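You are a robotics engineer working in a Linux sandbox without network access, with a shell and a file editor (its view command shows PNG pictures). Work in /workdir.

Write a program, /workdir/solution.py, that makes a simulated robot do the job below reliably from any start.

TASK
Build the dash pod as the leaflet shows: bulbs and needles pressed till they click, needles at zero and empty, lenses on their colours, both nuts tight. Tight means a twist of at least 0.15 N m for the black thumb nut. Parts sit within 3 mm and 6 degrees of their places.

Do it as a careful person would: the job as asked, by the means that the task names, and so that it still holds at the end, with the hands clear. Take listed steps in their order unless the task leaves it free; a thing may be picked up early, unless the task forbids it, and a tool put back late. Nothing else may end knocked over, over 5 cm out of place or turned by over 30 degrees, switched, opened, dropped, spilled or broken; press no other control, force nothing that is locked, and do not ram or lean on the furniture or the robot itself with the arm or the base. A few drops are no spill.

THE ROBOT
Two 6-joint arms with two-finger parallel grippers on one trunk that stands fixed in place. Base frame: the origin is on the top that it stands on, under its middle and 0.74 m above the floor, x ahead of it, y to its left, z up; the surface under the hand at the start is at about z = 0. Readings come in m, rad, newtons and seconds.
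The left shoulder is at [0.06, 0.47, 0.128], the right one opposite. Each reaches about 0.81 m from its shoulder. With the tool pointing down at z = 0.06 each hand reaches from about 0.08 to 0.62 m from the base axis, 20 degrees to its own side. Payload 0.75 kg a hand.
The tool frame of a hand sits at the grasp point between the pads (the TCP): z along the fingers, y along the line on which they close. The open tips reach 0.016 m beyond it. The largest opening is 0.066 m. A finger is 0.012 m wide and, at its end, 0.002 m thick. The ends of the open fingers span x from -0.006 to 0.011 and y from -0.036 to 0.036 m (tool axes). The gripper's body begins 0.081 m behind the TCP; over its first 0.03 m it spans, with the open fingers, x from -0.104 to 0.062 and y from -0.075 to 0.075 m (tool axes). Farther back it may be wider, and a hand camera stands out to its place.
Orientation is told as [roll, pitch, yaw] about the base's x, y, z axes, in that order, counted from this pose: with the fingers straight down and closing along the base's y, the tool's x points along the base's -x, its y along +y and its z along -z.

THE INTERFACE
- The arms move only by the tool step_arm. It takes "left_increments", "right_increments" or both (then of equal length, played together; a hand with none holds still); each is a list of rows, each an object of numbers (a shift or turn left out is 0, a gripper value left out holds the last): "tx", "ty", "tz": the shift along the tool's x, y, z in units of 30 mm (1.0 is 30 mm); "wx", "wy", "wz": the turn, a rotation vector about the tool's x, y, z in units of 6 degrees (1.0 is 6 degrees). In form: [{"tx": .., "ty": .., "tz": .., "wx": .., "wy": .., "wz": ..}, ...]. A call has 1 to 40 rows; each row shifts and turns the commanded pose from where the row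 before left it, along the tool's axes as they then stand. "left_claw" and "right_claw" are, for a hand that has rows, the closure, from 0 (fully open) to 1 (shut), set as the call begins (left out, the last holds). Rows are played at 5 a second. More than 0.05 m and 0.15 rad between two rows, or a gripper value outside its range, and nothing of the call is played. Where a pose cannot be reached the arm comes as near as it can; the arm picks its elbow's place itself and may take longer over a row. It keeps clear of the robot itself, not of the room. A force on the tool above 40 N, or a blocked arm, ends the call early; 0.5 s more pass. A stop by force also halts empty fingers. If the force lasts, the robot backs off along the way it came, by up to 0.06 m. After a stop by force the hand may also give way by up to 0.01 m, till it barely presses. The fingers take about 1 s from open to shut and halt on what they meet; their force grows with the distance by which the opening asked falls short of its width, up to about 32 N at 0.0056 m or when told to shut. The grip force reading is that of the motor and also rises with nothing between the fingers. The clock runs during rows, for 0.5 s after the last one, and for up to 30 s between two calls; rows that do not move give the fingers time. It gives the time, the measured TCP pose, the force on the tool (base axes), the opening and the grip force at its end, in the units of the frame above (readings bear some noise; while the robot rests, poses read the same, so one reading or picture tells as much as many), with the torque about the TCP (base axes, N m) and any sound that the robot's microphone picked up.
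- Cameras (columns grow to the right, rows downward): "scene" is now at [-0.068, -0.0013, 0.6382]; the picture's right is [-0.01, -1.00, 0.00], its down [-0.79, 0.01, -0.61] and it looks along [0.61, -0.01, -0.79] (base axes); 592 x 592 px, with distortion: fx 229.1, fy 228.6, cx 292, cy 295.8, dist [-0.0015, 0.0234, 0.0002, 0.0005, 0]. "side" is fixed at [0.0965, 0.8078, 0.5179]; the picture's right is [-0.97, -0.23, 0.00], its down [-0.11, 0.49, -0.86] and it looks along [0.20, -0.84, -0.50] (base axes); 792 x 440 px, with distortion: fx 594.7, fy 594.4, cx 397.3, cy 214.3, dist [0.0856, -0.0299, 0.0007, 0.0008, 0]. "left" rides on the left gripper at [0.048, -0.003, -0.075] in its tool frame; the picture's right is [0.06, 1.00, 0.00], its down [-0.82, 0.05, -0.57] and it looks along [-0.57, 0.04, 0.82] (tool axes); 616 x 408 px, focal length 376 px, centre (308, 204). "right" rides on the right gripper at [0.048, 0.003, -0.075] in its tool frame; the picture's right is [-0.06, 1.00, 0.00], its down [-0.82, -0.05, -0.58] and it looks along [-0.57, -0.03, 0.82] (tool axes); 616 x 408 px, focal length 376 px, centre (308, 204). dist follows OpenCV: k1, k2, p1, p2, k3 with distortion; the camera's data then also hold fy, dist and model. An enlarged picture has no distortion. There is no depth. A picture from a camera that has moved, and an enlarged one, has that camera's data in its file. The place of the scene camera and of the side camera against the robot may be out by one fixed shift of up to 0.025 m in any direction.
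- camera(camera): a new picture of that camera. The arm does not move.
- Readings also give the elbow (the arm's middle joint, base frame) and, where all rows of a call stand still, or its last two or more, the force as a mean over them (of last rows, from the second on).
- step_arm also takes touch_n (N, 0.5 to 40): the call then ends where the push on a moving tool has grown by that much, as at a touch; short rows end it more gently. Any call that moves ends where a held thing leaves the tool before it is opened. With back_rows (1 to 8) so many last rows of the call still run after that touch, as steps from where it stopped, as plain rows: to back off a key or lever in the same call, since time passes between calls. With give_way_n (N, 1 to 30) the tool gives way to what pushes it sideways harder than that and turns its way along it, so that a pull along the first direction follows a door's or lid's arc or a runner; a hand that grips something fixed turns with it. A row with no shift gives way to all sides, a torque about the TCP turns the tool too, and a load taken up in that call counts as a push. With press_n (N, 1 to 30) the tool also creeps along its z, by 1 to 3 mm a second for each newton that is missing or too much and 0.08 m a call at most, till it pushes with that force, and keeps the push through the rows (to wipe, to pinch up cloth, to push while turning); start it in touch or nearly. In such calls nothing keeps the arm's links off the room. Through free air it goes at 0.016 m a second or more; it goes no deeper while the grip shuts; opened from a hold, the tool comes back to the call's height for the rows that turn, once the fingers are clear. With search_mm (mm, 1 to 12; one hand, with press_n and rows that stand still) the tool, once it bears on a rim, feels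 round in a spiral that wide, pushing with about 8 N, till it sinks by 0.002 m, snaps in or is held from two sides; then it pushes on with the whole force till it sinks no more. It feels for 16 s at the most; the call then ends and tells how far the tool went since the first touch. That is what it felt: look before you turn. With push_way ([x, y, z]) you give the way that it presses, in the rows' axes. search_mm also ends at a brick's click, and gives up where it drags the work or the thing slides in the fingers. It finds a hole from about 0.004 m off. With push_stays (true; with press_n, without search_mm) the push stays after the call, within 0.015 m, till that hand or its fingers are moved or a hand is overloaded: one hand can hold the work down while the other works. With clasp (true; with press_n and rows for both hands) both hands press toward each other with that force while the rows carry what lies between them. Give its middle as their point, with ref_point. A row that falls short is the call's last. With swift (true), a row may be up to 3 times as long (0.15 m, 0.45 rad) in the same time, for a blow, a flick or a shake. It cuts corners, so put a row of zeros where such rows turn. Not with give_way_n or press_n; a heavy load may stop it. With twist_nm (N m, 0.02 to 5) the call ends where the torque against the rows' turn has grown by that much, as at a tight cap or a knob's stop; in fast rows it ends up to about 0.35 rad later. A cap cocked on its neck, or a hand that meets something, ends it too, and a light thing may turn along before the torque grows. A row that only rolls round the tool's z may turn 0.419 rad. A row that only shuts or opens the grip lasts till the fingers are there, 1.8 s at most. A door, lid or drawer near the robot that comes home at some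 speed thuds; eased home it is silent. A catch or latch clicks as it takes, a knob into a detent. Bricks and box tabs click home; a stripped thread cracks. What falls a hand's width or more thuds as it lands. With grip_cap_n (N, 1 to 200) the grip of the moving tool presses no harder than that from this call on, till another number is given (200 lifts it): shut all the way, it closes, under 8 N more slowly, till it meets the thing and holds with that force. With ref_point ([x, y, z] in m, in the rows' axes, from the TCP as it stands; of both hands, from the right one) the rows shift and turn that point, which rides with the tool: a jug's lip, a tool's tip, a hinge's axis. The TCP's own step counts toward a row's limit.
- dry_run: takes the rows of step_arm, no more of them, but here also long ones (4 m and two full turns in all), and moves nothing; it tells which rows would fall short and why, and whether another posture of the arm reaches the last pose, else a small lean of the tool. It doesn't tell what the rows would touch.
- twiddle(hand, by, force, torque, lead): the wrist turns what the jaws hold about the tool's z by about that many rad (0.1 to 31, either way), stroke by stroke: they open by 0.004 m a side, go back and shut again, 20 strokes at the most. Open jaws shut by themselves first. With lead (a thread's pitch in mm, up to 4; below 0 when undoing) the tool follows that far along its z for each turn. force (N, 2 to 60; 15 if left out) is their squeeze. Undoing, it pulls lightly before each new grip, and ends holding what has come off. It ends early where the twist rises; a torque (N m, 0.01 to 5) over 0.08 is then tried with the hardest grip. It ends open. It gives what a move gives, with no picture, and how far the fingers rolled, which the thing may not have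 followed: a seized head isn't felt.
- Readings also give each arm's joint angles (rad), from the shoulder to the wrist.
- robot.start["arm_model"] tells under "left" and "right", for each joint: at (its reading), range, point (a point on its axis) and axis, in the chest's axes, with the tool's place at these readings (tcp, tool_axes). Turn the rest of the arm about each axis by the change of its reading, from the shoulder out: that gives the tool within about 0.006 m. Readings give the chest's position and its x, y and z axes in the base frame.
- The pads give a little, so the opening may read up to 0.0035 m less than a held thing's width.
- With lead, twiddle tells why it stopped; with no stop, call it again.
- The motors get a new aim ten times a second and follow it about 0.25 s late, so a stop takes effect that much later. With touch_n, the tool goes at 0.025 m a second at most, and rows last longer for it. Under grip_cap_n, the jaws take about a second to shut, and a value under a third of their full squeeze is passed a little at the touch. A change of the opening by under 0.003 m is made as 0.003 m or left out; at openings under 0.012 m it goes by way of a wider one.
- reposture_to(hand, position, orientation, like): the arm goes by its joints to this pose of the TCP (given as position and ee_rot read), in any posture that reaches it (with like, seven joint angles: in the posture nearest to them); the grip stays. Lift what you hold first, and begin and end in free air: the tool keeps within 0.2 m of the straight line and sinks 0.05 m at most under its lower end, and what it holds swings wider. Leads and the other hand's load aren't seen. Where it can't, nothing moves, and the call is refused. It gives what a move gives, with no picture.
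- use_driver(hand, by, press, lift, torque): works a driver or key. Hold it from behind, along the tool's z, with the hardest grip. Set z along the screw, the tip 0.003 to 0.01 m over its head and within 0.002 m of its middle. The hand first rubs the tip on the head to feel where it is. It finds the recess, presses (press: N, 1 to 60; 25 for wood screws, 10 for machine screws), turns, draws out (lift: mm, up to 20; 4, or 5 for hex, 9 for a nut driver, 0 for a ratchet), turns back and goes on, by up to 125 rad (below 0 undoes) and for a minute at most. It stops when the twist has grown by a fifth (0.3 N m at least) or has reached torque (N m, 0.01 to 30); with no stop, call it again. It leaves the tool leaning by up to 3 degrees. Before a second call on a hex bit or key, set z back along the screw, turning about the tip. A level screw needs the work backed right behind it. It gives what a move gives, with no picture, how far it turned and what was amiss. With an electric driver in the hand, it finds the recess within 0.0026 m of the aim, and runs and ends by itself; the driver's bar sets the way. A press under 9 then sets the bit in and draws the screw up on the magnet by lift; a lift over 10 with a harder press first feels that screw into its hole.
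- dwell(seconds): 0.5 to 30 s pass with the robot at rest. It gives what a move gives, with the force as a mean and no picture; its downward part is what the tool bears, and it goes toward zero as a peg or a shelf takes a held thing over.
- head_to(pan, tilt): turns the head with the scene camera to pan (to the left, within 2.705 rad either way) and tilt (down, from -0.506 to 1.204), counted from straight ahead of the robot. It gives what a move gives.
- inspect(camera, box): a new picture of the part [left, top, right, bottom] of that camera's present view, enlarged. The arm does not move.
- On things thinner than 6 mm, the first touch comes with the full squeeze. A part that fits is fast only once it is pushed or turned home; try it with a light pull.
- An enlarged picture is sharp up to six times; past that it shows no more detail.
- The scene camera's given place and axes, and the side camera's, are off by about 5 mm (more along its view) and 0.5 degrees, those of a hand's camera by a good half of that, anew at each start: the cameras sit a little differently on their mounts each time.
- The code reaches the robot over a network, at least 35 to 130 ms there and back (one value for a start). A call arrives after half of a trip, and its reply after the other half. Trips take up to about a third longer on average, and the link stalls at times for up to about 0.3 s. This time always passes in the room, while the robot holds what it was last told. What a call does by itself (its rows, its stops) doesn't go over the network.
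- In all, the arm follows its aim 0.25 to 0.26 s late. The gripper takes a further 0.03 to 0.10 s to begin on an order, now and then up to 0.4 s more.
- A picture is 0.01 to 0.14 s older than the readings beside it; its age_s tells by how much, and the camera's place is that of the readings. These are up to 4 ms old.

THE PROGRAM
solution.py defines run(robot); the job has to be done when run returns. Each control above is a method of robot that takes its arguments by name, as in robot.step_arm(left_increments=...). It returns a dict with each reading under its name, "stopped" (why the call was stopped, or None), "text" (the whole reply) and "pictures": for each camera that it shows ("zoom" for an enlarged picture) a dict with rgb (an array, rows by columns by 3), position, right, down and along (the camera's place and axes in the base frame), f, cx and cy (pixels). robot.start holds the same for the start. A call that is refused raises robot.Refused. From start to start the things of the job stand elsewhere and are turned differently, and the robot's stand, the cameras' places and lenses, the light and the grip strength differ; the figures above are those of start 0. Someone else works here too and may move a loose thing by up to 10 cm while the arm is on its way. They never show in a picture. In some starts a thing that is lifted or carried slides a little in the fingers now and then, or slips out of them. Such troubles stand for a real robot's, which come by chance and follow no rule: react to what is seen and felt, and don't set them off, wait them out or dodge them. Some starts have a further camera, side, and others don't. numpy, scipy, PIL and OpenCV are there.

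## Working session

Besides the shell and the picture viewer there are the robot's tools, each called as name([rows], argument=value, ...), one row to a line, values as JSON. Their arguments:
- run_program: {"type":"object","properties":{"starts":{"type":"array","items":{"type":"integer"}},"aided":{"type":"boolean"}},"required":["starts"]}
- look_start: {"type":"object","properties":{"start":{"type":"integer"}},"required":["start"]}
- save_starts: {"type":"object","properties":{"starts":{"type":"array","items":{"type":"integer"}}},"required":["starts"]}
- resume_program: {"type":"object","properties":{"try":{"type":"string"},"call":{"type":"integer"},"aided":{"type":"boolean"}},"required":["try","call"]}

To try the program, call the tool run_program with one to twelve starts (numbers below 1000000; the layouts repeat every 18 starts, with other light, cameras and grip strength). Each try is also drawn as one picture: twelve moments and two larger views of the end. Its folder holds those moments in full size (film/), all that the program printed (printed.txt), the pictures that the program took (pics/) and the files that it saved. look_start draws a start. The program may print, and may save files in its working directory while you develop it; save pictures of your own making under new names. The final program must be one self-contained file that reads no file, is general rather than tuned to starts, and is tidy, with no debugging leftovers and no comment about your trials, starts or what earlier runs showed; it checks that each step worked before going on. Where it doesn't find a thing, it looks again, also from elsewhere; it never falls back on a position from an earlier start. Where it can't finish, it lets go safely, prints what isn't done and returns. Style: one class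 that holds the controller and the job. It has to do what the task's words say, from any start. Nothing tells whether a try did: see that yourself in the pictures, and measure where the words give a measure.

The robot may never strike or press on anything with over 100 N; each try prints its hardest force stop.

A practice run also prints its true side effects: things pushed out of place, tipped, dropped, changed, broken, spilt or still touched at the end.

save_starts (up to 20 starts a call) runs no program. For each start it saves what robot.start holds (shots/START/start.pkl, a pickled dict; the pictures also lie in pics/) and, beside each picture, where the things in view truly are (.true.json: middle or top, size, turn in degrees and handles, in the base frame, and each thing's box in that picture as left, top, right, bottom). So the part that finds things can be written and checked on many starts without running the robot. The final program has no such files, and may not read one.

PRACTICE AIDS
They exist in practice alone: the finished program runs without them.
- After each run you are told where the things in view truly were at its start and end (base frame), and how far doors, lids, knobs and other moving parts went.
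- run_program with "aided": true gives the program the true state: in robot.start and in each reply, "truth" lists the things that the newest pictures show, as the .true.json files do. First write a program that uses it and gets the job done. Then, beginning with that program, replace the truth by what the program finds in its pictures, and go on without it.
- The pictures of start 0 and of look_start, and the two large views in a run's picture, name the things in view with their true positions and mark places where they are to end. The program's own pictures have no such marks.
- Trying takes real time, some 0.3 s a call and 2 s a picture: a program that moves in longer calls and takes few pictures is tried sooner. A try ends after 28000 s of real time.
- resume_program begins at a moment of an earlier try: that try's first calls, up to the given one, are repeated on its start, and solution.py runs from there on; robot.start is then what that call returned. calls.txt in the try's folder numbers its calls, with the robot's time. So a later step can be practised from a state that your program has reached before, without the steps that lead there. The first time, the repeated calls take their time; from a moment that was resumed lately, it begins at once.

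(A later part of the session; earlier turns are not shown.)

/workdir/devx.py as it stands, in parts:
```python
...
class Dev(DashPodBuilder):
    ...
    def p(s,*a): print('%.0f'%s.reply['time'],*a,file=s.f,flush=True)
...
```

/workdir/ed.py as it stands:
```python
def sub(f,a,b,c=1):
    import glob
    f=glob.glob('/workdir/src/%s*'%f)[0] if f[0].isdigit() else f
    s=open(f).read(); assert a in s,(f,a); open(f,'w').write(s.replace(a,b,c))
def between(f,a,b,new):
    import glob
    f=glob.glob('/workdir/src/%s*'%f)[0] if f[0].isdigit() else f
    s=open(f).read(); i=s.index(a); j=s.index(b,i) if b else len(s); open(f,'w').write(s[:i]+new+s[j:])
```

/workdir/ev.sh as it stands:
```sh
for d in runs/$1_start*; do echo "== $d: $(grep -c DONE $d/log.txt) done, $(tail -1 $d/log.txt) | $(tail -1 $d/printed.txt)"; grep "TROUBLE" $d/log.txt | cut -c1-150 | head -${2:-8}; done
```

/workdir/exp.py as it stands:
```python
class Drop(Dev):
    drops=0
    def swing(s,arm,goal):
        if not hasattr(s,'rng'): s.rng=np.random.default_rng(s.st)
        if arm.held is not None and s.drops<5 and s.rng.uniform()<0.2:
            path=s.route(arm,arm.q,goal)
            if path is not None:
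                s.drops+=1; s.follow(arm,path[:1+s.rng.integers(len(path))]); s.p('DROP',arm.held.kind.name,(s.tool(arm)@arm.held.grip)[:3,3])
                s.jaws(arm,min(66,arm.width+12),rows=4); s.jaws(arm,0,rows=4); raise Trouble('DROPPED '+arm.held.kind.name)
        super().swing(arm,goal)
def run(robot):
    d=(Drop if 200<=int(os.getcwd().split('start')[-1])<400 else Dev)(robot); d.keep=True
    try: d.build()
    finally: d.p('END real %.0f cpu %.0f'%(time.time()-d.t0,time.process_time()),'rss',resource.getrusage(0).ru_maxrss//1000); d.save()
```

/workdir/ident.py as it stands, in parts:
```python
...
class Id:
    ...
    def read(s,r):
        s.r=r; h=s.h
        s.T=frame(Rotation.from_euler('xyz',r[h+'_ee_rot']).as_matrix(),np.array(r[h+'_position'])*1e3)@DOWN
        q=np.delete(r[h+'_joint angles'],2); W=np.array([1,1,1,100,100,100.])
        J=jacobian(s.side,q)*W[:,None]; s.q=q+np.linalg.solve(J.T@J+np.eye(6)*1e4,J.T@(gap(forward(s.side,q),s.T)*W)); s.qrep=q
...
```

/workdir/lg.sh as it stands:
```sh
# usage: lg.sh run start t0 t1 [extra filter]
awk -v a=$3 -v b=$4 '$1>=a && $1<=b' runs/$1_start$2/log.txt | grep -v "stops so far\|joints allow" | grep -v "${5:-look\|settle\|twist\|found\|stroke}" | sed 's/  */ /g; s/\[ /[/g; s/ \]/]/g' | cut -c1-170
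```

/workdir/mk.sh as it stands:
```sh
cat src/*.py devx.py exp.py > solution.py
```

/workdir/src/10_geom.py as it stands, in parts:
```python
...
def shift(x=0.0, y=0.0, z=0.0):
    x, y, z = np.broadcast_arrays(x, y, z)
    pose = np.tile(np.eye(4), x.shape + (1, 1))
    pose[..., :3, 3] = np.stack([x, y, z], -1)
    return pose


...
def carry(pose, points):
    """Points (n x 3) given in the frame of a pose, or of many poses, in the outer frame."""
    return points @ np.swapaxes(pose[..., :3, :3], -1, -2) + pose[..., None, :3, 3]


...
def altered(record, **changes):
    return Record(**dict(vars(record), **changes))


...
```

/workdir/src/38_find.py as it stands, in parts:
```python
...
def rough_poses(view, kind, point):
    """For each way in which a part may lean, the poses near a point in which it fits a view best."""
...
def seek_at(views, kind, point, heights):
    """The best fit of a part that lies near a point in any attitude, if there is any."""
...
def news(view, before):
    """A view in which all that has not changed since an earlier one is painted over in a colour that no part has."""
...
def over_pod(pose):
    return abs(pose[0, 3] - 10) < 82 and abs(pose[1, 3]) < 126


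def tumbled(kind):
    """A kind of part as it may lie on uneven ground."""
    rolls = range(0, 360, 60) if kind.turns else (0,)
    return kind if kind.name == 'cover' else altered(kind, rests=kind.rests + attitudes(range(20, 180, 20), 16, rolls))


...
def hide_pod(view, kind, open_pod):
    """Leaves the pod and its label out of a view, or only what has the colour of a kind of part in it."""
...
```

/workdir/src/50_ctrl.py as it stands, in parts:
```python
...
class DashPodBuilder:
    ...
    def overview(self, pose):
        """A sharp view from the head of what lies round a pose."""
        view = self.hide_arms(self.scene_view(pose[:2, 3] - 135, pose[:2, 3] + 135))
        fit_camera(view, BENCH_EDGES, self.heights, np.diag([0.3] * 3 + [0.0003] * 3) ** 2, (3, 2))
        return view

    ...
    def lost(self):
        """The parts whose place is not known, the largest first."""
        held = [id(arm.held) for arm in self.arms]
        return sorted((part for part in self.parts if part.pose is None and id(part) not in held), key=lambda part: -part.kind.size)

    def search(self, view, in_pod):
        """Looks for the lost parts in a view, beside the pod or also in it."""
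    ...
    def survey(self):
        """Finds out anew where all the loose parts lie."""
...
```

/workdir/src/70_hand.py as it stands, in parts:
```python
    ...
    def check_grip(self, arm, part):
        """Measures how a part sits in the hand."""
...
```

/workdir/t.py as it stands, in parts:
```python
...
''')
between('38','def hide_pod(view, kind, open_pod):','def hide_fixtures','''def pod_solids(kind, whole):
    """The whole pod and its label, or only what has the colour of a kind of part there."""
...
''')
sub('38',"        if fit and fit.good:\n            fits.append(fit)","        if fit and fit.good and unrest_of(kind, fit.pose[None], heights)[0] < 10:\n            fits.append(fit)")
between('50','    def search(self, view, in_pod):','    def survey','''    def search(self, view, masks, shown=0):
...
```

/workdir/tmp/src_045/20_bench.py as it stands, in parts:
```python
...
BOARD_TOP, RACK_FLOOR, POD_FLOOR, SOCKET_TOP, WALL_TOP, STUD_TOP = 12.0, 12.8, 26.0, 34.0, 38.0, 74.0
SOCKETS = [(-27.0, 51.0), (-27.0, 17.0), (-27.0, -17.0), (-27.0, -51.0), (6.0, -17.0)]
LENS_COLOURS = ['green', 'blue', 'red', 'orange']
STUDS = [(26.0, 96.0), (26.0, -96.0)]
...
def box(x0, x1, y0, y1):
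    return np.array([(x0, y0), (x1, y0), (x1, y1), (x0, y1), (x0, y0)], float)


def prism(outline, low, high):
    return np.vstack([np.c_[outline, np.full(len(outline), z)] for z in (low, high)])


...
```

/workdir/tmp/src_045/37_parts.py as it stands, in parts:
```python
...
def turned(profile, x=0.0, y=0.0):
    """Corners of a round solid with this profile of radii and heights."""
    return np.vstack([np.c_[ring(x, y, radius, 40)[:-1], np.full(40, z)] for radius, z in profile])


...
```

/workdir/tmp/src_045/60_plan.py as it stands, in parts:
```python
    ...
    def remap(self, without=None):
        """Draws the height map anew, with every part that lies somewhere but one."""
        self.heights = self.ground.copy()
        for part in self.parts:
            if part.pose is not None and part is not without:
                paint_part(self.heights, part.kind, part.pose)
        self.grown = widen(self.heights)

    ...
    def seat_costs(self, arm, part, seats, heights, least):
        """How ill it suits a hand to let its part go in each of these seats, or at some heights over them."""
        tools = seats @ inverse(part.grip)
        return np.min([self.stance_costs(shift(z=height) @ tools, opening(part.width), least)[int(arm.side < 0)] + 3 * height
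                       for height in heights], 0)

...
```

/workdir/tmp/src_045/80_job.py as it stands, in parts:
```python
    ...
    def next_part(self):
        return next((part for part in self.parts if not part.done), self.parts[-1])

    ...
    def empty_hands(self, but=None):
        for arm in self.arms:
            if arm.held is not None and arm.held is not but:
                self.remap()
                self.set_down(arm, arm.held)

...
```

```bash
cd /workdir; python - <<'EOF'
s=open('t.py').read()
a=s.index("between('38','def hide_pod"); b=s.index("sub('38',\"        if fit and fit.good")
s=s[:a]+"""between('38','def hide_pod(view, kind, open_pod):','def hide_fixtures','''def look_alikes(kind):
    \"\"\"The solids in and beside the pod that have the colour of a kind of part.\"\"\"
    solids = [prism(box(-132, -112, -61, 61), BOARD_TOP, BOARD_TOP + 0.5)] * ('white' in kind.colours)
    solids += [turned([(4.5, WALL_TOP), (4.5, STUD_TOP)], x, y) for x, y in STUDS]
    solids += [turned([(12.8, POD_FLOOR)], *place) for place, colour in zip(SOCKETS, LENS_COLOURS) if colour in kind.colours]
    return solids + [turned([(8, POD_FLOOR), (8, SOCKET_TOP)], *place) for place in SOCKETS if 'black' in kind.colours]


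def whole_pod(kind):
    label = prism(box(-132, -112, -61, 61), BOARD_TOP, BOARD_TOP + 0.5)
    return look_alikes(kind) + [prism(box(-59, 78, -113, 113), BOARD_TOP, WALL_TOP), label]


''')
"""+s[b:]
s+='''
sub('38',"        found = seek_at(views, tumbled(kind) if over_pod(pose) else kind, carry(pose, kind.middle[None])[0], heights)","        found = seek_at(views, kind, carry(pose, kind.middle[None])[0], heights)")
sub('38',"        poses = rough_poses(view, kind, point)","        poses = rough_poses(view, tumbled(kind) if over_pod(shift(*point)) else kind, point)")
sub('50',"""        self.search(view, False)
        self.search(view, True)
        self.remap()

    def hunt""","""        self.search(view, whole_pod)
        if self.lost() and self.pod_view:
            self.search(news(self.overview(np.eye(4)), self.pod_view), lambda kind: [], self.pod_view.shown)
        self.search(view, look_alikes)
        self.remap()

    def remember_pod(self):
        \\"\\"\\"Keeps a view of the pod as it is now, by which to tell later what has fallen into it.\\"\\"\\"
        strays = [part for part in self.parts if not part.done and (part.pose is None or over_pod(part.pose))]
        if self.pod_view is None or not strays:
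            self.pod_view = altered(self.overview(np.eye(4)), shown=sum(part.done for part in self.parts))

    def hunt""")
sub('50',"""                self.search(view, False)
                self.search(view, True)""","""                self.search(view, whole_pod)
                self.search(view, look_alikes)""")
sub('50',"self.scene, self.head, self.leaflet = None, None, None","self.scene, self.head, self.leaflet, self.pod_view = None, None, None, None")
sub('80',"        part.done = True\\n","        part.done = True\\n        self.remember_pod()\\n")
sub('80',"            self.survey()\\n        for arm in self.arms:\\n            if arm.white","            self.survey()\\n            self.remember_pod()\\n        for arm in self.arms:\\n            if arm.white")
sub('80',"a part that is still held is put down after two failures.","a part that is still held is put down, the cover only every second time.")
sub('80',"""        if tries > 1:
            self.empty_hands()
""","""        part = self.next_part()
        self.empty_hands(part if part.kind.name == 'cover' and tries % 2 else None)
""")
sub('70',"""        self.check_grip(arm, part)
        if not np.isfinite(self.seat_costs(arm, part, seat[None], (0.0, 1.5, 3.5), -0.03)).all():
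""","""        axis = part.grip[:3, 2]
        self.check_grip(arm, part)
        costs = self.seat_costs(arm, part, seat[None], (0.0, 1.5, 3.5), -0.03)
        if axis @ part.grip[:3, 2] < np.cos(np.radians(7)) or not np.isfinite(costs).all():
""")
sub('75',"if sunk > 0:","if sunk > -6:")
'''
open('t.py','w').write(s)
EOF
python t.py && sh mk.sh && python -c "import solution" && grep -h "^[0-9]* grip" runs/045_*/log.txt | python -c "
import sys,re,numpy as np,collections
d=collections.defaultdict(list)
for l in sys.stdin:
    m=re.search(r'#\d+ (.*?) s\d.*moved \[(.*?)\] at \[(.*?)\]',l)
    v=np.array(m.group(2).split(),float); p=np.array(m.group(3).split(),float)
    if abs(p[0]-10)<70 and abs(p[1])<115: d[m.group(1)].append(np.hypot(v[3],v[4]))
for k,v in d.items(): print(k,len(v),np.sort(v)[::-1][:8].round(1))
"
```

```text
bulb 180 [25.3 19.3 15.1 14.4  4.   3.8  3.   1.8]
orange lens 28 [1.  0.8 0.6 0.5 0.4 0.3 0.2 0.2]
red lens 31 [2.4 0.5 0.4 0.3 0.3 0.3 0.2 0.2]
blue lens 32 [1.  0.4 0.3 0.3 0.2 0.2 0.2 0.2]
green lens 29 [0.9 0.9 0.6 0.4 0.2 0.2 0.2 0.1]
fuel gauge 35 [3.2 2.3 2.  0.9 0.8 0.7 0.6 0.6]
speedometer 33 [0.6 0.6 0.5 0.4 0.4 0.4 0.3 0.3]
short needle 29 [0.9 0.8 0.6 0.5 0.4 0.4 0.4 0.4]
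long needle 31 [1.3 0.7 0.7 0.6 0.5 0.4 0.4 0.4]
cover 27 [0.4 0.4 0.4 0.3 0.3 0.3 0.3 0.3]
nut 37 [0.1 0.1 0.1 0.1 0.1 0.1 0.1 0.1]
```

run_program(starts=[110,117,118,119,120,121,122,123,205,207], aided=true)

```text
start 110: the program ran to its end; ended at 1742 s after 990 calls; force stops 0; side effects: none; picture: runs/046_start110/film.png
truly, at the start (base frame, m): green lamp lens middle [0.361, 0.221, 0.027], turned 21.0 degrees; blue lamp lens middle [0.295, 0.082, 0.027], turned -2.0 degrees; red lamp lens middle [0.29, 0.251, 0.027], turned -5.0 degrees; orange lamp lens middle [0.33, 0.178, 0.027], turned -50.0 degrees; speedometer middle [0.426, 0.112, 0.027], turned 89.0 degrees; fuel gauge middle [0.446, 0.194, 0.027], turned -134.0 degrees; dash pod cover middle [0.411, -0.298, 0.034], turned -90.0 degrees; dash bulb middle [0.246, 0.277, 0.018], turned 8.0 degrees; dash bulb middle [0.229, 0.205, 0.018], turned 13.0 degrees; dash bulb middle [0.213, 0.13, 0.018], turned 27.0 degrees; dash bulb middle [0.145, 0.2, 0.006], turned -34.0 degrees; dash bulb middle [0.236, 0.043, 0.018], turned 123.0 degrees; long needle middle [0.211, -0.144, 0.017], turned -142.0 degrees; short needle middle [0.26, -0.225, 0.017], turned -48.0 degrees; black thumb nut middle [0.228, -0.321, 0.019], turned 35.0 degrees; black thumb nut middle [0.321, -0.301, 0.019], turned -50.0 degrees
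truly, at the end (base frame, m): green lamp lens middle [0.323, -0.009, 0.041], turned 30.0 degrees; blue lamp lens middle [0.323, -0.043, 0.041], turned -135.0 degrees; red lamp lens middle [0.323, -0.077, 0.041], turned 84.0 degrees; orange lamp lens middle [0.323, -0.111, 0.041], turned 58.0 degrees; speedometer middle [0.375, -0.031, 0.041], turned -91.0 degrees; fuel gauge middle [0.382, -0.113, 0.041], turned -89.0 degrees; dash pod cover middle [0.36, -0.06, 0.06], turned -90.0 degrees; dash bulb middle [0.323, -0.043, 0.039], turned -136.0 degrees; dash bulb middle [0.323, -0.009, 0.039], turned 135.0 degrees; dash bulb middle [0.356, -0.077, 0.039], turned 178.0 degrees; dash bulb middle [0.323, -0.111, 0.039], turned 48.0 degrees; dash bulb middle [0.323, -0.077, 0.039], turned -179.0 degrees; long needle middle [0.369, -0.028, 0.055], turned -93.0 degrees; short needle middle [0.382, -0.106, 0.055], turned -89.0 degrees; black thumb nut middle [0.376, -0.156, 0.072], turned -58.0 degrees; black thumb nut middle [0.376, 0.036, 0.072], turned 169.0 degrees
Trouble: the blue lens is not where it was
The dash pod is built.

start 117: the program ran to its end; ended at 1986 s after 1179 calls; force stops 0; side effects: none; picture: runs/046_start117/film.png
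truly, at the start (base frame, m): green lamp lens middle [0.265, 0.251, 0.027], turned 66.0 degrees; blue lamp lens middle [0.215, 0.15, 0.027], turned -90.0 degrees; red lamp lens middle [0.287, 0.312, 0.027], turned -104.0 degrees; orange lamp lens middle [0.215, 0.202, 0.027], turned -90.0 degrees; speedometer middle [0.291, 0.162, 0.027], turned -134.0 degrees; fuel gauge middle [0.361, 0.341, 0.027], turned 135.0 degrees; dash pod cover middle [0.311, -0.248, 0.034], turned -90.0 degrees; dash bulb middle [0.103, 0.336, 0.006], turned 8.0 degrees; dash bulb middle [0.12, 0.236, 0.018], turned 54.0 degrees; dash bulb middle [0.175, 0.185, 0.018], turned 55.0 degrees; dash bulb middle [0.099, 0.173, 0.006], turned 155.0 degrees; dash bulb middle [0.15, 0.135, 0.025], turned -90.0 degrees; long needle middle [0.149, -0.174, 0.017], turned -90.0 degrees; short needle middle [0.189, -0.199, 0.017], turned 95.0 degrees; black thumb nut middle [0.139, -0.346, 0.019], turned 180.0 degrees; black thumb nut middle [0.207, -0.269, 0.019], turned 9.0 degrees
truly, at the end (base frame, m): green lamp lens middle [0.223, 0.04, 0.041], turned -106.0 degrees; blue lamp lens middle [0.223, 0.006, 0.041], turned -46.0 degrees; red lamp lens middle [0.223, -0.028, 0.041], turned -82.0 degrees; orange lamp lens middle [0.223, -0.062, 0.041], turned 135.0 degrees; speedometer middle [0.275, 0.018, 0.041], turned -91.0 degrees; fuel gauge middle [0.282, -0.064, 0.041], turned -90.0 degrees; dash pod cover middle [0.261, -0.011, 0.06], turned -90.0 degrees; dash bulb middle [0.222, 0.04, 0.039], turned 148.0 degrees; dash bulb middle [0.255, -0.028, 0.039], turned 167.0 degrees; dash bulb middle [0.222, -0.028, 0.039], turned 180.0 degrees; dash bulb middle [0.222, 0.006, 0.039], turned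 -1.0 degrees; dash bulb middle [0.222, -0.062, 0.039], turned 40.0 degrees; long needle middle [0.269, 0.02, 0.055], turned -90.0 degrees; short needle middle [0.282, -0.057, 0.055], turned -90.0 degrees; black thumb nut middle [0.275, -0.107, 0.072], turned -102.0 degrees; black thumb nut middle [0.275, 0.085, 0.072], turned 134.0 degrees
Trouble: the bulb has slid in the hand
Trouble: the left arm was stopped: stopped in row 8 (left hand): the force on the tool changed by as much as was asked; the commanded pose now lies on the row's line, as far along as the tool got
The dash pod is built.

start 118: the program ran to its end; ended at 1906 s after 1096 calls; force stops 0; side effects: none; picture: runs/046_start118/film.png
truly, at the start (base frame, m): green lamp lens middle [0.326, 0.24, 0.027], turned -112.0 degrees; blue lamp lens middle [0.315, 0.15, 0.027], turned -90.0 degrees; red lamp lens middle [0.38, 0.332, 0.027], turned 27.0 degrees; orange lamp lens middle [0.315, 0.202, 0.027], turned -90.0 degrees; speedometer middle [0.43, 0.166, 0.027], turned 51.0 degrees; fuel gauge middle [0.508, 0.283, 0.021], turned -131.0 degrees; dash pod cover middle [0.411, -0.248, 0.034], turned -90.0 degrees; dash bulb middle [0.196, 0.322, 0.006], turned 24.0 degrees; dash bulb middle [0.271, 0.269, 0.018], turned 1.0 degrees; dash bulb middle [0.273, 0.212, 0.018], turned -23.0 degrees; dash bulb middle [0.218, 0.176, 0.018], turned 77.0 degrees; dash bulb middle [0.225, 0.125, 0.018], turned 6.0 degrees; long needle middle [0.186, -0.208, 0.005], turned 97.0 degrees; short needle middle [0.266, -0.195, 0.017], turned 41.0 degrees; black thumb nut middle [0.242, -0.357, 0.019], turned -1.0 degrees; black thumb nut middle [0.295, -0.33, 0.019], turned -48.0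 degrees
truly, at the end (base frame, m): green lamp lens middle [0.323, 0.041, 0.041], turned -55.0 degrees; blue lamp lens middle [0.322, 0.007, 0.041], turned -57.0 degrees; red lamp lens middle [0.322, -0.027, 0.041], turned 157.0 degrees; orange lamp lens middle [0.322, -0.061, 0.041], turned -156.0 degrees; speedometer middle [0.375, 0.019, 0.041], turned -90.0 degrees; fuel gauge middle [0.381, -0.063, 0.041], turned -91.0 degrees; dash pod cover middle [0.36, -0.011, 0.06], turned -90.0 degrees; dash bulb middle [0.322, -0.027, 0.039], turned -165.0 degrees; dash bulb middle [0.322, 0.007, 0.039], turned -165.0 degrees; dash bulb middle [0.322, 0.041, 0.039], turned 165.0 degrees; dash bulb middle [0.322, -0.061, 0.039], turned -166.0 degrees; dash bulb middle [0.355, -0.027, 0.039], turned 151.0 degrees; long needle middle [0.369, 0.022, 0.055], turned -90.0 degrees; short needle middle [0.381, -0.056, 0.055], turned -90.0 degrees; black thumb nut middle [0.375, -0.106, 0.072], turned -103.0 degrees; black thumb nut middle [0.376, 0.086, 0.072], turned 53.0 degrees
Trouble: the long needle is not in the hand
Trouble: the long needle is not where it was
The dash pod is built.

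start 119: the program ran to its end; ended at 1658 s after 996 calls; force stops 0; side effects: none; picture: runs/046_start119/film.png
truly, at the start (base frame, m): green lamp lens middle [0.32, 0.392, 0.027], turned -47.0 degrees; blue lamp lens middle [0.315, 0.25, 0.027], turned -90.0 degrees; red lamp lens middle [0.291, 0.467, 0.01], turned 0.0 degrees; orange lamp lens middle [0.357, 0.339, 0.027], turned -175.0 degrees; speedometer middle [0.381, 0.263, 0.027], turned -22.0 degrees; fuel gauge middle [0.505, 0.405, 0.021], turned -93.0 degrees; dash pod cover middle [0.411, -0.148, 0.034], turned -90.0 degrees; dash bulb middle [0.245, 0.433, 0.018], turned -37.0 degrees; dash bulb middle [0.276, 0.377, 0.018], turned -45.0 degrees; dash bulb middle [0.165, 0.35, 0.006], turned 146.0 degrees; dash bulb middle [0.273, 0.311, 0.018], turned 40.0 degrees; dash bulb middle [0.227, 0.277, 0.018], turned 23.0 degrees; long needle middle [0.216, -0.067, 0.017], turned -26.0 degrees; short needle middle [0.277, -0.147, 0.017], turned -162.0 degrees; black thumb nut middle [0.212, -0.184, 0.019], turned -150.0 degrees; black thumb nut middle [0.312, -0.233, 0.019], turned 136.0 degrees
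truly, at the end (base frame, m): green lamp lens middle [0.322, 0.141, 0.041], turned -14.0 degrees; blue lamp lens middle [0.322, 0.107, 0.041], turned -29.0 degrees; red lamp lens middle [0.322, 0.073, 0.041], turned 105.0 degrees; orange lamp lens middle [0.322, 0.039, 0.041], turned 27.0 degrees; speedometer middle [0.374, 0.119, 0.041], turned -91.0 degrees; fuel gauge middle [0.381, 0.036, 0.041], turned -90.0 degrees; dash pod cover middle [0.36, 0.089, 0.06], turned -90.0 degrees; dash bulb middle [0.355, 0.072, 0.039], turned 69.0 degrees; dash bulb middle [0.322, 0.073, 0.039], turned -164.0 degrees; dash bulb middle [0.322, 0.039, 0.039], turned 75.0 degrees; dash bulb middle [0.322, 0.141, 0.039], turned 91.0 degrees; dash bulb middle [0.322, 0.107, 0.039], turned -16.0 degrees; long needle middle [0.369, 0.122, 0.055], turned -90.0 degrees; short needle middle [0.381, 0.044, 0.055], turned -89.0 degrees; black thumb nut middle [0.375, -0.007, 0.072], turned -109.0 degrees; black thumb nut middle [0.375, 0.185, 0.072], turned 125.0 degrees
Trouble: the long needle is not where it was
Trouble: the nut is not where it was
The dash pod is built.

start 120: the program ran to its end; ended at 2273 s after 1218 calls; force stops 0; side effects: none; picture: runs/046_start120/film.png
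truly, at the start (base frame, m): green lamp lens middle [0.287, 0.283, 0.027], turned 34.0 degrees; blue lamp lens middle [0.265, 0.15, 0.027], turned -90.0 degrees; red lamp lens middle [0.326, 0.338, 0.027], turned 118.0 degrees; orange lamp lens middle [0.253, 0.224, 0.027], turned -163.0 degrees; speedometer middle [0.345, 0.2, 0.027], turned -108.0 degrees; fuel gauge middle [0.433, 0.355, 0.022], turned 72.0 degrees; dash pod cover middle [0.347, -0.27, 0.034], turned 90.0 degrees; dash bulb middle [0.212, 0.348, 0.006], turned -177.0 degrees; dash bulb middle [0.2, 0.255, 0.025], turned -90.0 degrees; dash bulb middle [0.172, 0.192, 0.018], turned 33.0 degrees; dash bulb middle [0.2, 0.175, 0.025], turned -90.0 degrees; dash bulb middle [0.228, 0.145, 0.018], turned 75.0 degrees; long needle middle [0.14, -0.074, 0.005], turned 21.0 degrees; short needle middle [0.207, -0.147, 0.017], turned 99.0 degrees; black thumb nut middle [0.2, -0.285, 0.019], turned -90.0 degrees; black thumb nut middle [0.255, -0.305, 0.019], turned -90.0 degrees
truly, at the end (base frame, m): green lamp lens middle [0.273, 0.041, 0.041], turned 67.0 degrees; blue lamp lens middle [0.273, 0.006, 0.041], turned -27.0 degrees; red lamp lens middle [0.273, -0.028, 0.041], turned -106.0 degrees; orange lamp lens middle [0.272, -0.062, 0.041], turned -91.0 degrees; speedometer middle [0.325, 0.019, 0.041], turned -91.0 degrees; fuel gauge middle [0.331, -0.064, 0.041], turned -90.0 degrees; dash pod cover middle [0.31, -0.012, 0.06], turned -90.0 degrees; dash bulb middle [0.305, -0.028, 0.039], turned 31.0 degrees; dash bulb middle [0.272, 0.006, 0.039], turned 46.0 degrees; dash bulb middle [0.272, -0.062, 0.039], turned 43.0 degrees; dash bulb middle [0.272, -0.028, 0.039], turned -166.0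 degrees; long needle middle [0.319, 0.022, 0.055], turned -90.0 degrees; short needle middle [0.331, -0.056, 0.055], turned -91.0 degrees; black thumb nut middle [0.325, -0.107, 0.072], turned -175.0 degrees; black thumb nut middle [0.326, 0.085, 0.072], turned 120.0 degrees
Trouble: the bulb has slid in the hand
Trouble: the bulb is not where it was
Trouble: the bulb has slid in the hand
Trouble: the blue lens is not where it was
Trouble: the left arm was stopped: stopped in row 10 (left hand): the held thing left the tool; the commanded pose is now the measured one
Trouble: the left arm was stopped: stopped in row 7 (left hand): the held thing left the tool; the commanded pose is now the measured one
The dash pod is built.

start 121: the program ran to its end; ended at 2309 s after 1334 calls; force stops 0; side effects: none; picture: runs/046_start121/film.png
truly, at the start (base frame, m): green lamp lens middle [0.302, 0.217, 0.027], turned -67.0 degrees; blue lamp lens middle [0.315, 0.1, 0.027], turned -90.0 degrees; red lamp lens middle [0.315, 0.256, 0.027], turned -90.0 degrees; orange lamp lens middle [0.315, 0.152, 0.027], turned -90.0 degrees; speedometer middle [0.433, 0.114, 0.027], turned -81.0 degrees; fuel gauge middle [0.385, 0.263, 0.027], turned 145.0 degrees; dash pod cover middle [0.493, -0.369, 0.031], turned 9.0 degrees; dash bulb middle [0.278, 0.261, 0.018], turned 9.0 degrees; dash bulb middle [0.25, 0.205, 0.025], turned -90.0 degrees; dash bulb middle [0.25, 0.165, 0.025], turned -90.0 degrees; dash bulb middle [0.2, 0.107, 0.009], turned 152.0 degrees; dash bulb middle [0.193, 0.086, 0.006], turned 150.0 degrees; long needle middle [0.193, -0.189, 0.005], turned -7.0 degrees; short needle middle [0.285, -0.252, 0.017], turned 111.0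 degrees; black thumb nut middle [0.192, -0.326, 0.012], turned 96.0 degrees; black thumb nut middle [0.323, -0.446, 0.007], turned 3.0 degrees
truly, at the end (base frame, m): green lamp lens middle [0.323, -0.01, 0.041], turned -45.0 degrees; blue lamp lens middle [0.322, -0.043, 0.041], turned -148.0 degrees; red lamp lens middle [0.322, -0.078, 0.041], turned 28.0 degrees; orange lamp lens middle [0.322, -0.111, 0.041], turned 7.0 degrees; speedometer middle [0.375, -0.031, 0.041], turned -91.0 degrees; fuel gauge middle [0.381, -0.114, 0.041], turned -90.0 degrees; dash pod cover middle [0.36, -0.061, 0.06], turned -90.0 degrees; dash bulb middle [0.322, -0.078, 0.039], turned 165.0 degrees; dash bulb middle [0.322, -0.112, 0.039], turned -76.0 degrees; dash bulb middle [0.355, -0.078, 0.039], turned -29.0 degrees; dash bulb middle [0.322, -0.01, 0.039], turned 150.0 degrees; dash bulb middle [0.322, -0.044, 0.039], turned 59.0 degrees; long needle middle [0.369, -0.029, 0.055], turned -91.0 degrees; short needle middle [0.381, -0.107, 0.055], turned -90.0 degrees; black thumb nut middle [0.375, 0.035, 0.072], turned -31.0 degrees; black thumb nut middle [0.375, -0.157, 0.072], turned -6.0 degrees
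Trouble: the bulb is not where it was
Trouble: the bulb is not where it was
Trouble: the bulb is not where it was
Trouble: the bulb is not where it was
Trouble: the bulb is not where it was
Trouble: the bulb is not where it was
Trouble: the bulb is not where it was
Trouble: the bulb has slid in the hand
Trouble: the bulb is not where it was
Trouble: the bulb is not where it was
The dash pod is built.

start 122: the program ran to its end; ended at 2027 s after 1169 calls; force stops 0; side effects: none; picture: runs/046_start122/film.png
truly, at the start (base frame, m): green lamp lens middle [0.354, 0.287, 0.027], turned 98.0 degrees; blue lamp lens middle [0.315, 0.15, 0.027], turned -90.0 degrees; red lamp lens middle [0.394, 0.306, 0.027], turned -157.0 degrees; orange lamp lens middle [0.304, 0.211, 0.027], turned 138.0 degrees; speedometer middle [0.395, 0.186, 0.027], turned 20.0 degrees; fuel gauge middle [0.45, 0.295, 0.027], turned 80.0 degrees; dash pod cover middle [0.411, -0.248, 0.034], turned -90.0 degrees; dash bulb middle [0.217, 0.36, 0.006], turned 65.0 degrees; dash bulb middle [0.25, 0.255, 0.025], turned -90.0 degrees; dash bulb middle [0.25, 0.215, 0.025], turned -90.0 degrees; dash bulb middle [0.25, 0.175, 0.025], turned -90.0 degrees; dash bulb middle [0.217, 0.091, 0.018], turned -2.0 degrees; long needle middle [0.249, -0.174, 0.017], turned -90.0 degrees; short needle middle [0.278, -0.217, 0.017], turned 131.0 degrees; black thumb nut middle [0.214, -0.283, 0.019], turned -83.0 degrees; black thumb nut middle [0.326, -0.35, 0.019], turned -153.0 degrees
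truly, at the end (base frame, m): green lamp lens middle [0.323, 0.041, 0.041], turned 149.0 degrees; blue lamp lens middle [0.322, 0.006, 0.041], turned 1.0 degrees; red lamp lens middle [0.322, -0.028, 0.041], turned -120.0 degrees; orange lamp lens middle [0.322, -0.062, 0.041], turned -77.0 degrees; speedometer middle [0.375, 0.019, 0.041], turned -90.0 degrees; fuel gauge middle [0.381, -0.064, 0.041], turned -90.0 degrees; dash pod cover middle [0.36, -0.011, 0.06], turned -90.0 degrees; dash bulb middle [0.323, 0.04, 0.039], turned 15.0 degrees; dash bulb middle [0.323, -0.028, 0.039], turned -105.0 degrees; dash bulb middle [0.322, -0.062, 0.039], turned 27.0 degrees; dash bulb middle [0.356, -0.028, 0.039], turned 15.0 degrees; dash bulb middle [0.323, 0.006, 0.039], turned -136.0 degrees; long needle middle [0.369, 0.021, 0.055], turned -90.0 degrees; short needle middle [0.381, -0.057, 0.055], turned -90.0 degrees; black thumb nut middle [0.375, -0.107, 0.072], turned 126.0 degrees; black thumb nut middle [0.376, 0.085, 0.072], turned -173.0 degrees
Trouble: the bulb has slid in the hand
Trouble: the hand does not get to the bulb
Trouble: the bulb is not where it was
Trouble: the bulb is not where it was
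Trouble: the bulb is not where it was
Trouble: the bulb is not in its seat
Trouble: the bulb is not where it was
The dash pod is built.

start 123: the program ran to its end; ended at 1807 s after 1102 calls; force stops 0; side effects: none; picture: runs/046_start123/film.png
truly, at the start (base frame, m): green lamp lens middle [0.357, 0.332, 0.027], turned -41.0 degrees; blue lamp lens middle [0.265, 0.2, 0.027], turned -90.0 degrees; red lamp lens middle [0.317, 0.356, 0.027], turned 179.0 degrees; orange lamp lens middle [0.265, 0.252, 0.027], turned -90.0 degrees; speedometer middle [0.36, 0.233, 0.027], turned -90.0 degrees; fuel gauge middle [0.428, 0.404, 0.022], turned -79.0 degrees; dash pod cover middle [0.361, -0.198, 0.034], turned -90.0 degrees; dash bulb middle [0.211, 0.368, 0.018], turned 57.0 degrees; dash bulb middle [0.2, 0.305, 0.025], turned -90.0 degrees; dash bulb middle [0.2, 0.265, 0.025], turned -90.0 degrees; dash bulb middle [0.175, 0.228, 0.018], turned 74.0 degrees; dash bulb middle [0.192, 0.139, 0.018], turned -77.0 degrees; long needle middle [0.206, -0.109, 0.017], turned 22.0 degrees; short needle middle [0.205, -0.181, 0.017], turned -90.0 degrees; black thumb nut middle [0.167, -0.256, 0.019], turned -29.0 degrees; black thumb nut middle [0.255, -0.218, 0.019], turned 32.0 degrees
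truly, at the end (base frame, m): green lamp lens middle [0.272, 0.091, 0.041], turned -2.0 degrees; blue lamp lens middle [0.272, 0.056, 0.041], turned -31.0 degrees; red lamp lens middle [0.272, 0.023, 0.041], turned -154.0 degrees; orange lamp lens middle [0.272, -0.011, 0.041], turned 133.0 degrees; speedometer middle [0.325, 0.068, 0.041], turned -91.0 degrees; fuel gauge middle [0.331, -0.014, 0.041], turned -90.0 degrees; dash pod cover middle [0.31, 0.039, 0.06], turned -90.0 degrees; dash bulb middle [0.273, 0.091, 0.039], turned -46.0 degrees; dash bulb middle [0.305, 0.022, 0.039], turned -17.0 degrees; dash bulb middle [0.272, -0.011, 0.039], turned -133.0 degrees; dash bulb middle [0.272, 0.057, 0.039], turned 13.0 degrees; dash bulb middle [0.272, 0.023, 0.039], turned 16.0 degrees; long needle middle [0.319, 0.071, 0.055], turned -90.0 degrees; short needle middle [0.331, -0.007, 0.055], turned -90.0 degrees; black thumb nut middle [0.325, -0.057, 0.072], turned 54.0 degrees; black thumb nut middle [0.326, 0.135, 0.072], turned -43.0 degrees
Trouble: the bulb is not where it was
Trouble: the bulb is not where it was
Trouble: the bulb has slid in the hand
Trouble: the bulb sits askew in the hand
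Trouble: the bulb is not where it was
The dash pod is built.

start 205: the program ran to its end; ended at 2528 s after 1395 calls; force stops 0; side effects: none; picture: runs/046_start205/film.png
truly, at the start (base frame, m): green lamp lens middle [0.424, 0.26, 0.027], turned -6.0 degrees; blue lamp lens middle [0.315, 0.15, 0.027], turned -90.0 degrees; red lamp lens middle [0.417, 0.334, 0.027], turned -154.0 degrees; orange lamp lens middle [0.314, 0.231, 0.027], turned 79.0 degrees; speedometer middle [0.41, 0.183, 0.027], turned -90.0 degrees; fuel gauge middle [0.292, 0.337, 0.027], turned -98.0 degrees; dash pod cover middle [0.411, -0.248, 0.034], turned -90.0 degrees; dash bulb middle [0.25, 0.295, 0.025], turned -90.0 degrees; dash bulb middle [0.25, 0.255, 0.025], turned -90.0 degrees; dash bulb middle [0.25, 0.215, 0.025], turned -90.0 degrees; dash bulb middle [0.227, 0.161, 0.018], turned 8.0 degrees; dash bulb middle [0.25, 0.135, 0.025], turned -90.0 degrees; long needle middle [0.251, -0.147, 0.017], turned -171.0 degrees; short needle middle [0.288, -0.247, 0.017], turned 139.0 degrees; black thumb nut middle [0.191, -0.266, 0.012], turned 88.0 degrees; black thumb nut middle [0.321, -0.339, 0.019], turned -111.0 degrees
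truly, at the end (base frame, m): green lamp lens middle [0.323, 0.041, 0.041], turned 19.0 degrees; blue lamp lens middle [0.322, 0.007, 0.041], turned -11.0 degrees; red lamp lens middle [0.322, -0.027, 0.041], turned -78.0 degrees; orange lamp lens middle [0.322, -0.061, 0.041], turned 168.0 degrees; speedometer middle [0.376, 0.018, 0.041], turned -91.0 degrees; fuel gauge middle [0.381, -0.064, 0.041], turned -90.0 degrees; dash pod cover middle [0.361, -0.01, 0.06], turned -90.0 degrees; dash bulb middle [0.355, -0.027, 0.039], turned 3.0 degrees; dash bulb middle [0.322, -0.027, 0.039], turned 17.0 degrees; dash bulb middle [0.322, -0.061, 0.039], turned 85.0 degrees; dash bulb middle [0.323, 0.041, 0.039], turned -164.0 degrees; dash bulb middle [0.322, 0.007, 0.039], turned 74.0 degrees; long needle middle [0.37, 0.021, 0.055], turned -90.0 degrees; short needle middle [0.381, -0.057, 0.055], turned -90.0 degrees; black thumb nut middle [0.375, -0.106, 0.072], turned 126.0 degrees; black thumb nut middle [0.376, 0.086, 0.072], turned 173.0 degrees
Trouble: the bulb has not gone into its seat
Trouble: the bulb is not where it was
Trouble: the bulb is not where it was
Trouble: the bulb is not where it was
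Trouble: the bulb sits askew in the hand
Trouble: DROPPED bulb
Trouble: DROPPED bulb
Trouble: the bulb sits askew in the hand
Trouble: DROPPED bulb
Trouble: DROPPED fuel gauge
Trouble: DROPPED nut
The dash pod is built.

start 207: the program ran to its end; ended at 2022 s after 823 calls; force stops 0; side effects: none; picture: runs/046_start207/film.png
truly, at the start (base frame, m): green lamp lens middle [0.265, 0.251, 0.027], turned 66.0 degrees; blue lamp lens middle [0.215, 0.15, 0.027], turned -90.0 degrees; red lamp lens middle [0.287, 0.312, 0.027], turned -104.0 degrees; orange lamp lens middle [0.215, 0.202, 0.027], turned -90.0 degrees; speedometer middle [0.291, 0.162, 0.027], turned -134.0 degrees; fuel gauge middle [0.361, 0.341, 0.027], turned 135.0 degrees; dash pod cover middle [0.311, -0.248, 0.034], turned -90.0 degrees; dash bulb middle [0.103, 0.336, 0.006], turned 8.0 degrees; dash bulb middle [0.12, 0.236, 0.018], turned 54.0 degrees; dash bulb middle [0.175, 0.185, 0.018], turned 55.0 degrees; dash bulb middle [0.099, 0.173, 0.006], turned 155.0 degrees; dash bulb middle [0.15, 0.135, 0.025], turned -90.0 degrees; long needle middle [0.149, -0.174, 0.017], turned -90.0 degrees; short needle middle [0.189, -0.199, 0.017], turned 95.0 degrees; black thumb nut middle [0.139, -0.346, 0.019], turned 180.0 degrees; black thumb nut middle [0.207, -0.269, 0.019], turned 9.0 degrees
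truly, at the end (base frame, m): green lamp lens middle [0.265, 0.251, 0.027], turned 66.0 degrees; blue lamp lens middle [0.215, 0.15, 0.027], turned -90.0 degrees; red lamp lens middle [0.287, 0.312, 0.027], turned -104.0 degrees; orange lamp lens middle [0.215, 0.202, 0.027], turned -90.0 degrees; speedometer middle [0.291, 0.162, 0.027], turned -134.0 degrees; fuel gauge middle [0.361, 0.341, 0.027], turned 135.0 degrees; dash pod cover middle [0.311, -0.248, 0.034], turned -90.0 degrees; dash bulb middle [0.038, 0.043, 0.006], turned -7.0 degrees; dash bulb middle [0.256, -0.027, 0.039], turned 165.0 degrees; dash bulb middle [0.223, -0.027, 0.039], turned 167.0 degrees; dash bulb middle [0.223, 0.007, 0.039], turned -32.0 degrees; dash bulb middle [0.223, -0.061, 0.039], turned 74.0 degrees; long needle middle [0.149, -0.174, 0.017], turned -90.0 degrees; short needle middle [0.189, -0.199, 0.017], turned 96.0 degrees; black thumb nut middle [0.139, -0.346, 0.019], turned 180.0 degrees; black thumb nut middle [0.207, -0.269, 0.019], turned 9.0 degrees
Trouble: the bulb has not gone into its seat
Trouble: the bulb sits askew in the hand
Trouble: the bulb sits askew in the hand
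Trouble: DROPPED bulb
Trouble: DROPPED bulb
Trouble: no finger can get at the bulb
Trouble: no finger can get at the bulb
Trouble: no finger can get at the bulb
Trouble: the bulb is not where it was
Trouble: no finger can get at the bulb
Trouble: the bulb is not where it was
Trouble: the bulb is not where it was
Trouble: the bulb is not where it was
Trouble: the bulb is not where it was
Not done: bulb, orange lens, red lens, blue lens, green lens, fuel gauge, speedometer, short needle, long needle, cover, nut, nut
```

```bash
cd /workdir; sh ev.sh 046 10 | cut -c1-110; sh lg.sh 046 121 0 420 "look\|settle\|twist\|stroke\|found .* \(lens\|gauge\|needle\|nut\|cover\|speed\)" | head -70
```

```text
== runs/046_start110: 16 done, 1741 END real 2277 cpu 214 rss 312 | The dash pod is built.
732 TROUBLE the blue lens is not where it was
== runs/046_start117: 16 done, 1985 END real 2648 cpu 324 rss 381 | The dash pod is built.
206 TROUBLE the bulb has slid in the hand
720 TROUBLE the left arm was stopped: stopped in row 8 (left hand): the force on the tool changed by as much a
== runs/046_start118: 16 done, 1905 END real 2355 cpu 220 rss 322 | The dash pod is built.
1196 TROUBLE the long needle is not in the hand
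1222 TROUBLE the long needle is not where it was
== runs/046_start119: 16 done, 1657 END real 2179 cpu 208 rss 339 | The dash pod is built.
1002 TROUBLE the long needle is not where it was
1428 TROUBLE the nut is not where it was
== runs/046_start120: 16 done, 2272 END real 2908 cpu 358 rss 321 | The dash pod is built.
214 TROUBLE the bulb has slid in the hand
276 TROUBLE the bulb is not where it was
393 TROUBLE the bulb has slid in the hand
1181 TROUBLE the blue lens is not where it was
1405 TROUBLE the left arm was stopped: stopped in row 10 (left hand): the held thing left the tool; the comman
1508 TROUBLE the left arm was stopped: stopped in row 7 (left hand): the held thing left the tool; the command
== runs/046_start121: 16 done, 2308 END real 3047 cpu 473 rss 305 | The dash pod is built.
138 TROUBLE the bulb is not where it was
185 TROUBLE the bulb is not where it was
231 TROUBLE the bulb is not where it was
281 TROUBLE the bulb is not where it was
329 TROUBLE the bulb is not where it was
377 TROUBLE the bulb is not where it was
430 TROUBLE the bulb is not where it was
556 TROUBLE the bulb has slid in the hand
617 TROUBLE the bulb is not where it was
663 TROUBLE the bulb is not where it was
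== runs/046_start122: 16 done, 2026 END real 2691 cpu 384 rss 313 | The dash pod is built.
191 TROUBLE the bulb has slid in the hand
298 TROUBLE the hand does not get to the bulb
355 TROUBLE the bulb is not where it was
399 TROUBLE the bulb is not where it was
440 TROUBLE the bulb is not where it was
637 TROUBLE the bulb is not in its seat
953 TROUBLE the bulb is not where it was
== runs/046_start123: 16 done, 1806 END real 2492 cpu 312 rss 367 | The dash pod is built.
139 TROUBLE the bulb is not where it was
307 TROUBLE the bulb is not where it was
466 TROUBLE the bulb has slid in the hand
549 TROUBLE the bulb sits askew in the hand
748 TROUBLE the bulb is not where it was
== runs/046_start205: 16 done, 2526 END real 3210 cpu 466 rss 325 | The dash pod is built.
271 TROUBLE the bulb has not gone into its seat
332 TROUBLE the bulb is not where it was
377 TROUBLE the bulb is not where it was
429 TROUBLE the bulb is not where it was
506 TROUBLE the bulb sits askew in the hand
576 TROUBLE DROPPED bulb
635 TROUBLE DROPPED bulb
704 TROUBLE the bulb sits askew in the hand
781 TROUBLE DROPPED bulb
1545 TROUBLE DROPPED fuel gauge
== runs/046_start207: 4 done, 2022 END real 2623 cpu 812 rss 388 | Not done: bulb, orange lens, red lens, blue
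256 TROUBLE the bulb has not gone into its seat
343 TROUBLE the bulb sits askew in the hand
910 TROUBLE the bulb sits askew in the hand
984 TROUBLE DROPPED bulb
1035 TROUBLE DROPPED bulb
1140 TROUBLE no finger can get at the bulb
1201 TROUBLE no finger can get at the bulb
1263 TROUBLE no finger can get at the bulb
1321 TROUBLE the bulb is not where it was
1473 TROUBLE no finger can get at the bulb
0 ===== bulb
12 foot 0.8631497025489807 [3.58 -15.18 -0.]
12 foot 0.8354430198669434 [7.29 -19.08 -0.]
12 slide [0. 0. 0. 0. 0. 0.]
12 found #9 bulb [-150.39 166.98 9.61] lean 126 share 0.88 col 0.85
12 found #10 bulb [-156.82 146.26 6.11] lean 89 share 0.75 col 0.93
12 found #11 bulb [-71.87 320.78 18.03] lean 89 share 0.83 col 0.80
12 found #12 bulb [-97.99 265.77 30.59] lean 47 share 0.66 col 0.68
12 found #13 bulb [-103.53 223.11 32.] lean 1 share 0.63 col 0.48
122 grasp bulb left lean -45 cost 4.3 
138 refit #17 bulb s0.41 l0.20 c0.35 [106, 147] moved [0.8 0.4 -1.1 -0.3 -1.9 -1.] at [-88.9 270. 21.4] err [2.8 1.2 4.5] tilt 48/0 yaw 27/-90.0 BAD
138 TROUBLE the bulb is not where it was
153 slide [0.05 0.01 0. 0. 0. 0.1]
153 found #26 bulb [-150.49 167.03 9.61] lean 125 share 0.88 col 0.85
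153 found #27 bulb [-156.88 146.26 6.1] lean 89 share 0.78 col 0.92
153 found #28 bulb [-71.77 320.79 17.99] lean 90 share 0.83 col 0.79
153 found #29 bulb [-103.35 262.72 32.01] lean 2 share 0.62 col 0.44
153 found #30 bulb [-103.5 223.06 32.] lean 1 share 0.59 col 0.47
153 ===== bulb
153 grasp bulb right lean -30 cost 4.5 
185 refit #34 bulb s0.36 l0.06 c0.21 [124, 110] moved [0.1 0.1 0. -0. 0.1 -0.] at [-103.7 223.2 19.8] err [-3.4 -1.9 7.] tilt 1/0 yaw 173/-90.0 BAD
185 TROUBLE the bulb is not where it was
204 slide [-0.01 0.01 0. 0. 0. -0.05]
204 found #43 bulb [-150.47 167.02 9.61] lean 126 share 0.89 col 0.86
204 found #44 bulb [-156.88 146.3 6.1] lean 89 share 0.77 col 0.92
204 found #45 bulb [-71.79 320.81 18.] lean 89 share 0.82 col 0.79
204 found #46 bulb [-103.51 223.09 32.] lean 1 share 0.64 col 0.46
204 found #47 bulb [-103.36 262.73 32.] lean 2 share 0.62 col 0.44
204 ===== bulb
204 grasp bulb left lean -30 cost 5.0 
231 refit #51 bulb s0.30 l0.03 c0.26 [124, 127] moved [-0. 0.1 -0. -0.1 -0. 0.] at [-103.8 223.2 19.8] err [-3.5 -1.8 7.] tilt 1/0 yaw 164/-90.0 BAD
231 TROUBLE the bulb is not where it was
247 slide [0. -0. 0. 0. 0. -0.02]
247 found #60 bulb [-150.45 167. 9.61] lean 126 share 0.89 col 0.85
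247 found #61 bulb [-156.87 146.3 6.1] lean 89 share 0.77 col 0.92
247 found #62 bulb [-71.78 320.82 18.] lean 90 share 0.81 col 0.80
247 found #63 bulb [-103.5 223.09 32.] lean 1 share 0.63 col 0.46
247 found #64 bulb [-103.37 262.72 32.] lean 2 share 0.62 col 0.44
247 ===== bulb
247 grasp bulb left lean 30 cost 5.1 
274 refit #68 bulb s0.42 l0.61 c0.34 [124, 76] moved [3.7 1.8 -0.5 2.3 0.8 5.8] at [-100.3 225.4 19.4] err [0.2 -0.1 6.5] tilt 3/0 yaw 178/-90.0 BAD
274 grasp bulb left lean 30 cost 5.2 
281 refit #69 bulb s0.37 l0.05 c0.31 [125, 71] moved [-0.1 -0.1 -0. 0. 0. -0.] at [-103.9 262.7 19.8] err [-3.5 -2.4 7.] tilt 2/0 yaw 177/-90.0 BAD
281 TROUBLE the bulb is not where it was
294 slide [-0. 0. 0. 0. 0. -0.04]
294 found #78 bulb [-150.47 167.04 9.61] lean 126 share 0.89 col 0.86
294 found #79 bulb [-156.88 146.3 6.1] lean 89 share 0.78 col 0.92
294 found #80 bulb [-71.78 320.82 18.] lean 90 share 0.81 col 0.80
294 found #81 bulb [-103.49 223.1 32.] lean 1 share 0.63 col 0.46
294 found #82 bulb [-103.35 262.74 32.] lean 2 share 0.63 col 0.44
294 ===== bulb
294 grasp bulb right lean 30 cost 4.7 
329 refit #86 bulb s0.39 l0.04 c0.32 [124, 90] moved [0.1 0.1 0. -0.1 0.1 0.] at [-103.7 223.2 19.8] err [-3.4 -1.8 7.] tilt 1/0 yaw 169/-90.0 BAD
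329 TROUBLE the bulb is not where it was
349 slide [0. 0. 0. 0. 0. 0.02]
349 found #95 bulb [-150.46 167.03 9.61] lean 126 share 0.89 col 0.85
349 found #96 bulb [-156.88 146.29 6.1] lean 89 share 0.78 col 0.93
349 found #97 bulb [-71.79 320.81 18.] lean 90 share 0.81 col 0.79
349 found #98 bulb [-103.5 223.09 32.] lean 1 share 0.64 col 0.46
349 found #99 bulb [-103.36 262.72 32.01] lean 2 share 0.62 col 0.44
349 ===== bulb
349 grasp bulb left lean 30 cost 5.0 
377 refit #103 bulb s0.40 l0.06 c0.29 [125, 80] moved [-0.1 -0.1 -0. 0.1 0. -0.] at [-103.8 262.6 19.8] err [-3.4 -2.4 7.] tilt 2/0 yaw -178/-90.0 BAD
377 TROUBLE the bulb is not where it was
389 slide [-0. -0. 0. 0. 0. -0.]
389 found #112 bulb [-150.46 167.03 9.61] lean 126 share 0.89 col 0.85
389 found #113 bulb [-156.88 146.3 6.1] lean 89 share 0.77 col 0.93
389 found #114 bulb [-71.98 320.84 18.04] lean 89 share 0.83 col 0.78
389 found #115 bulb [-103.49 223.08 32.] lean 1 share 0.64 col 0.46
389 found #116 bulb [-103.34 262.73 32.01] lean 2 share 0.61 col 0.44
```

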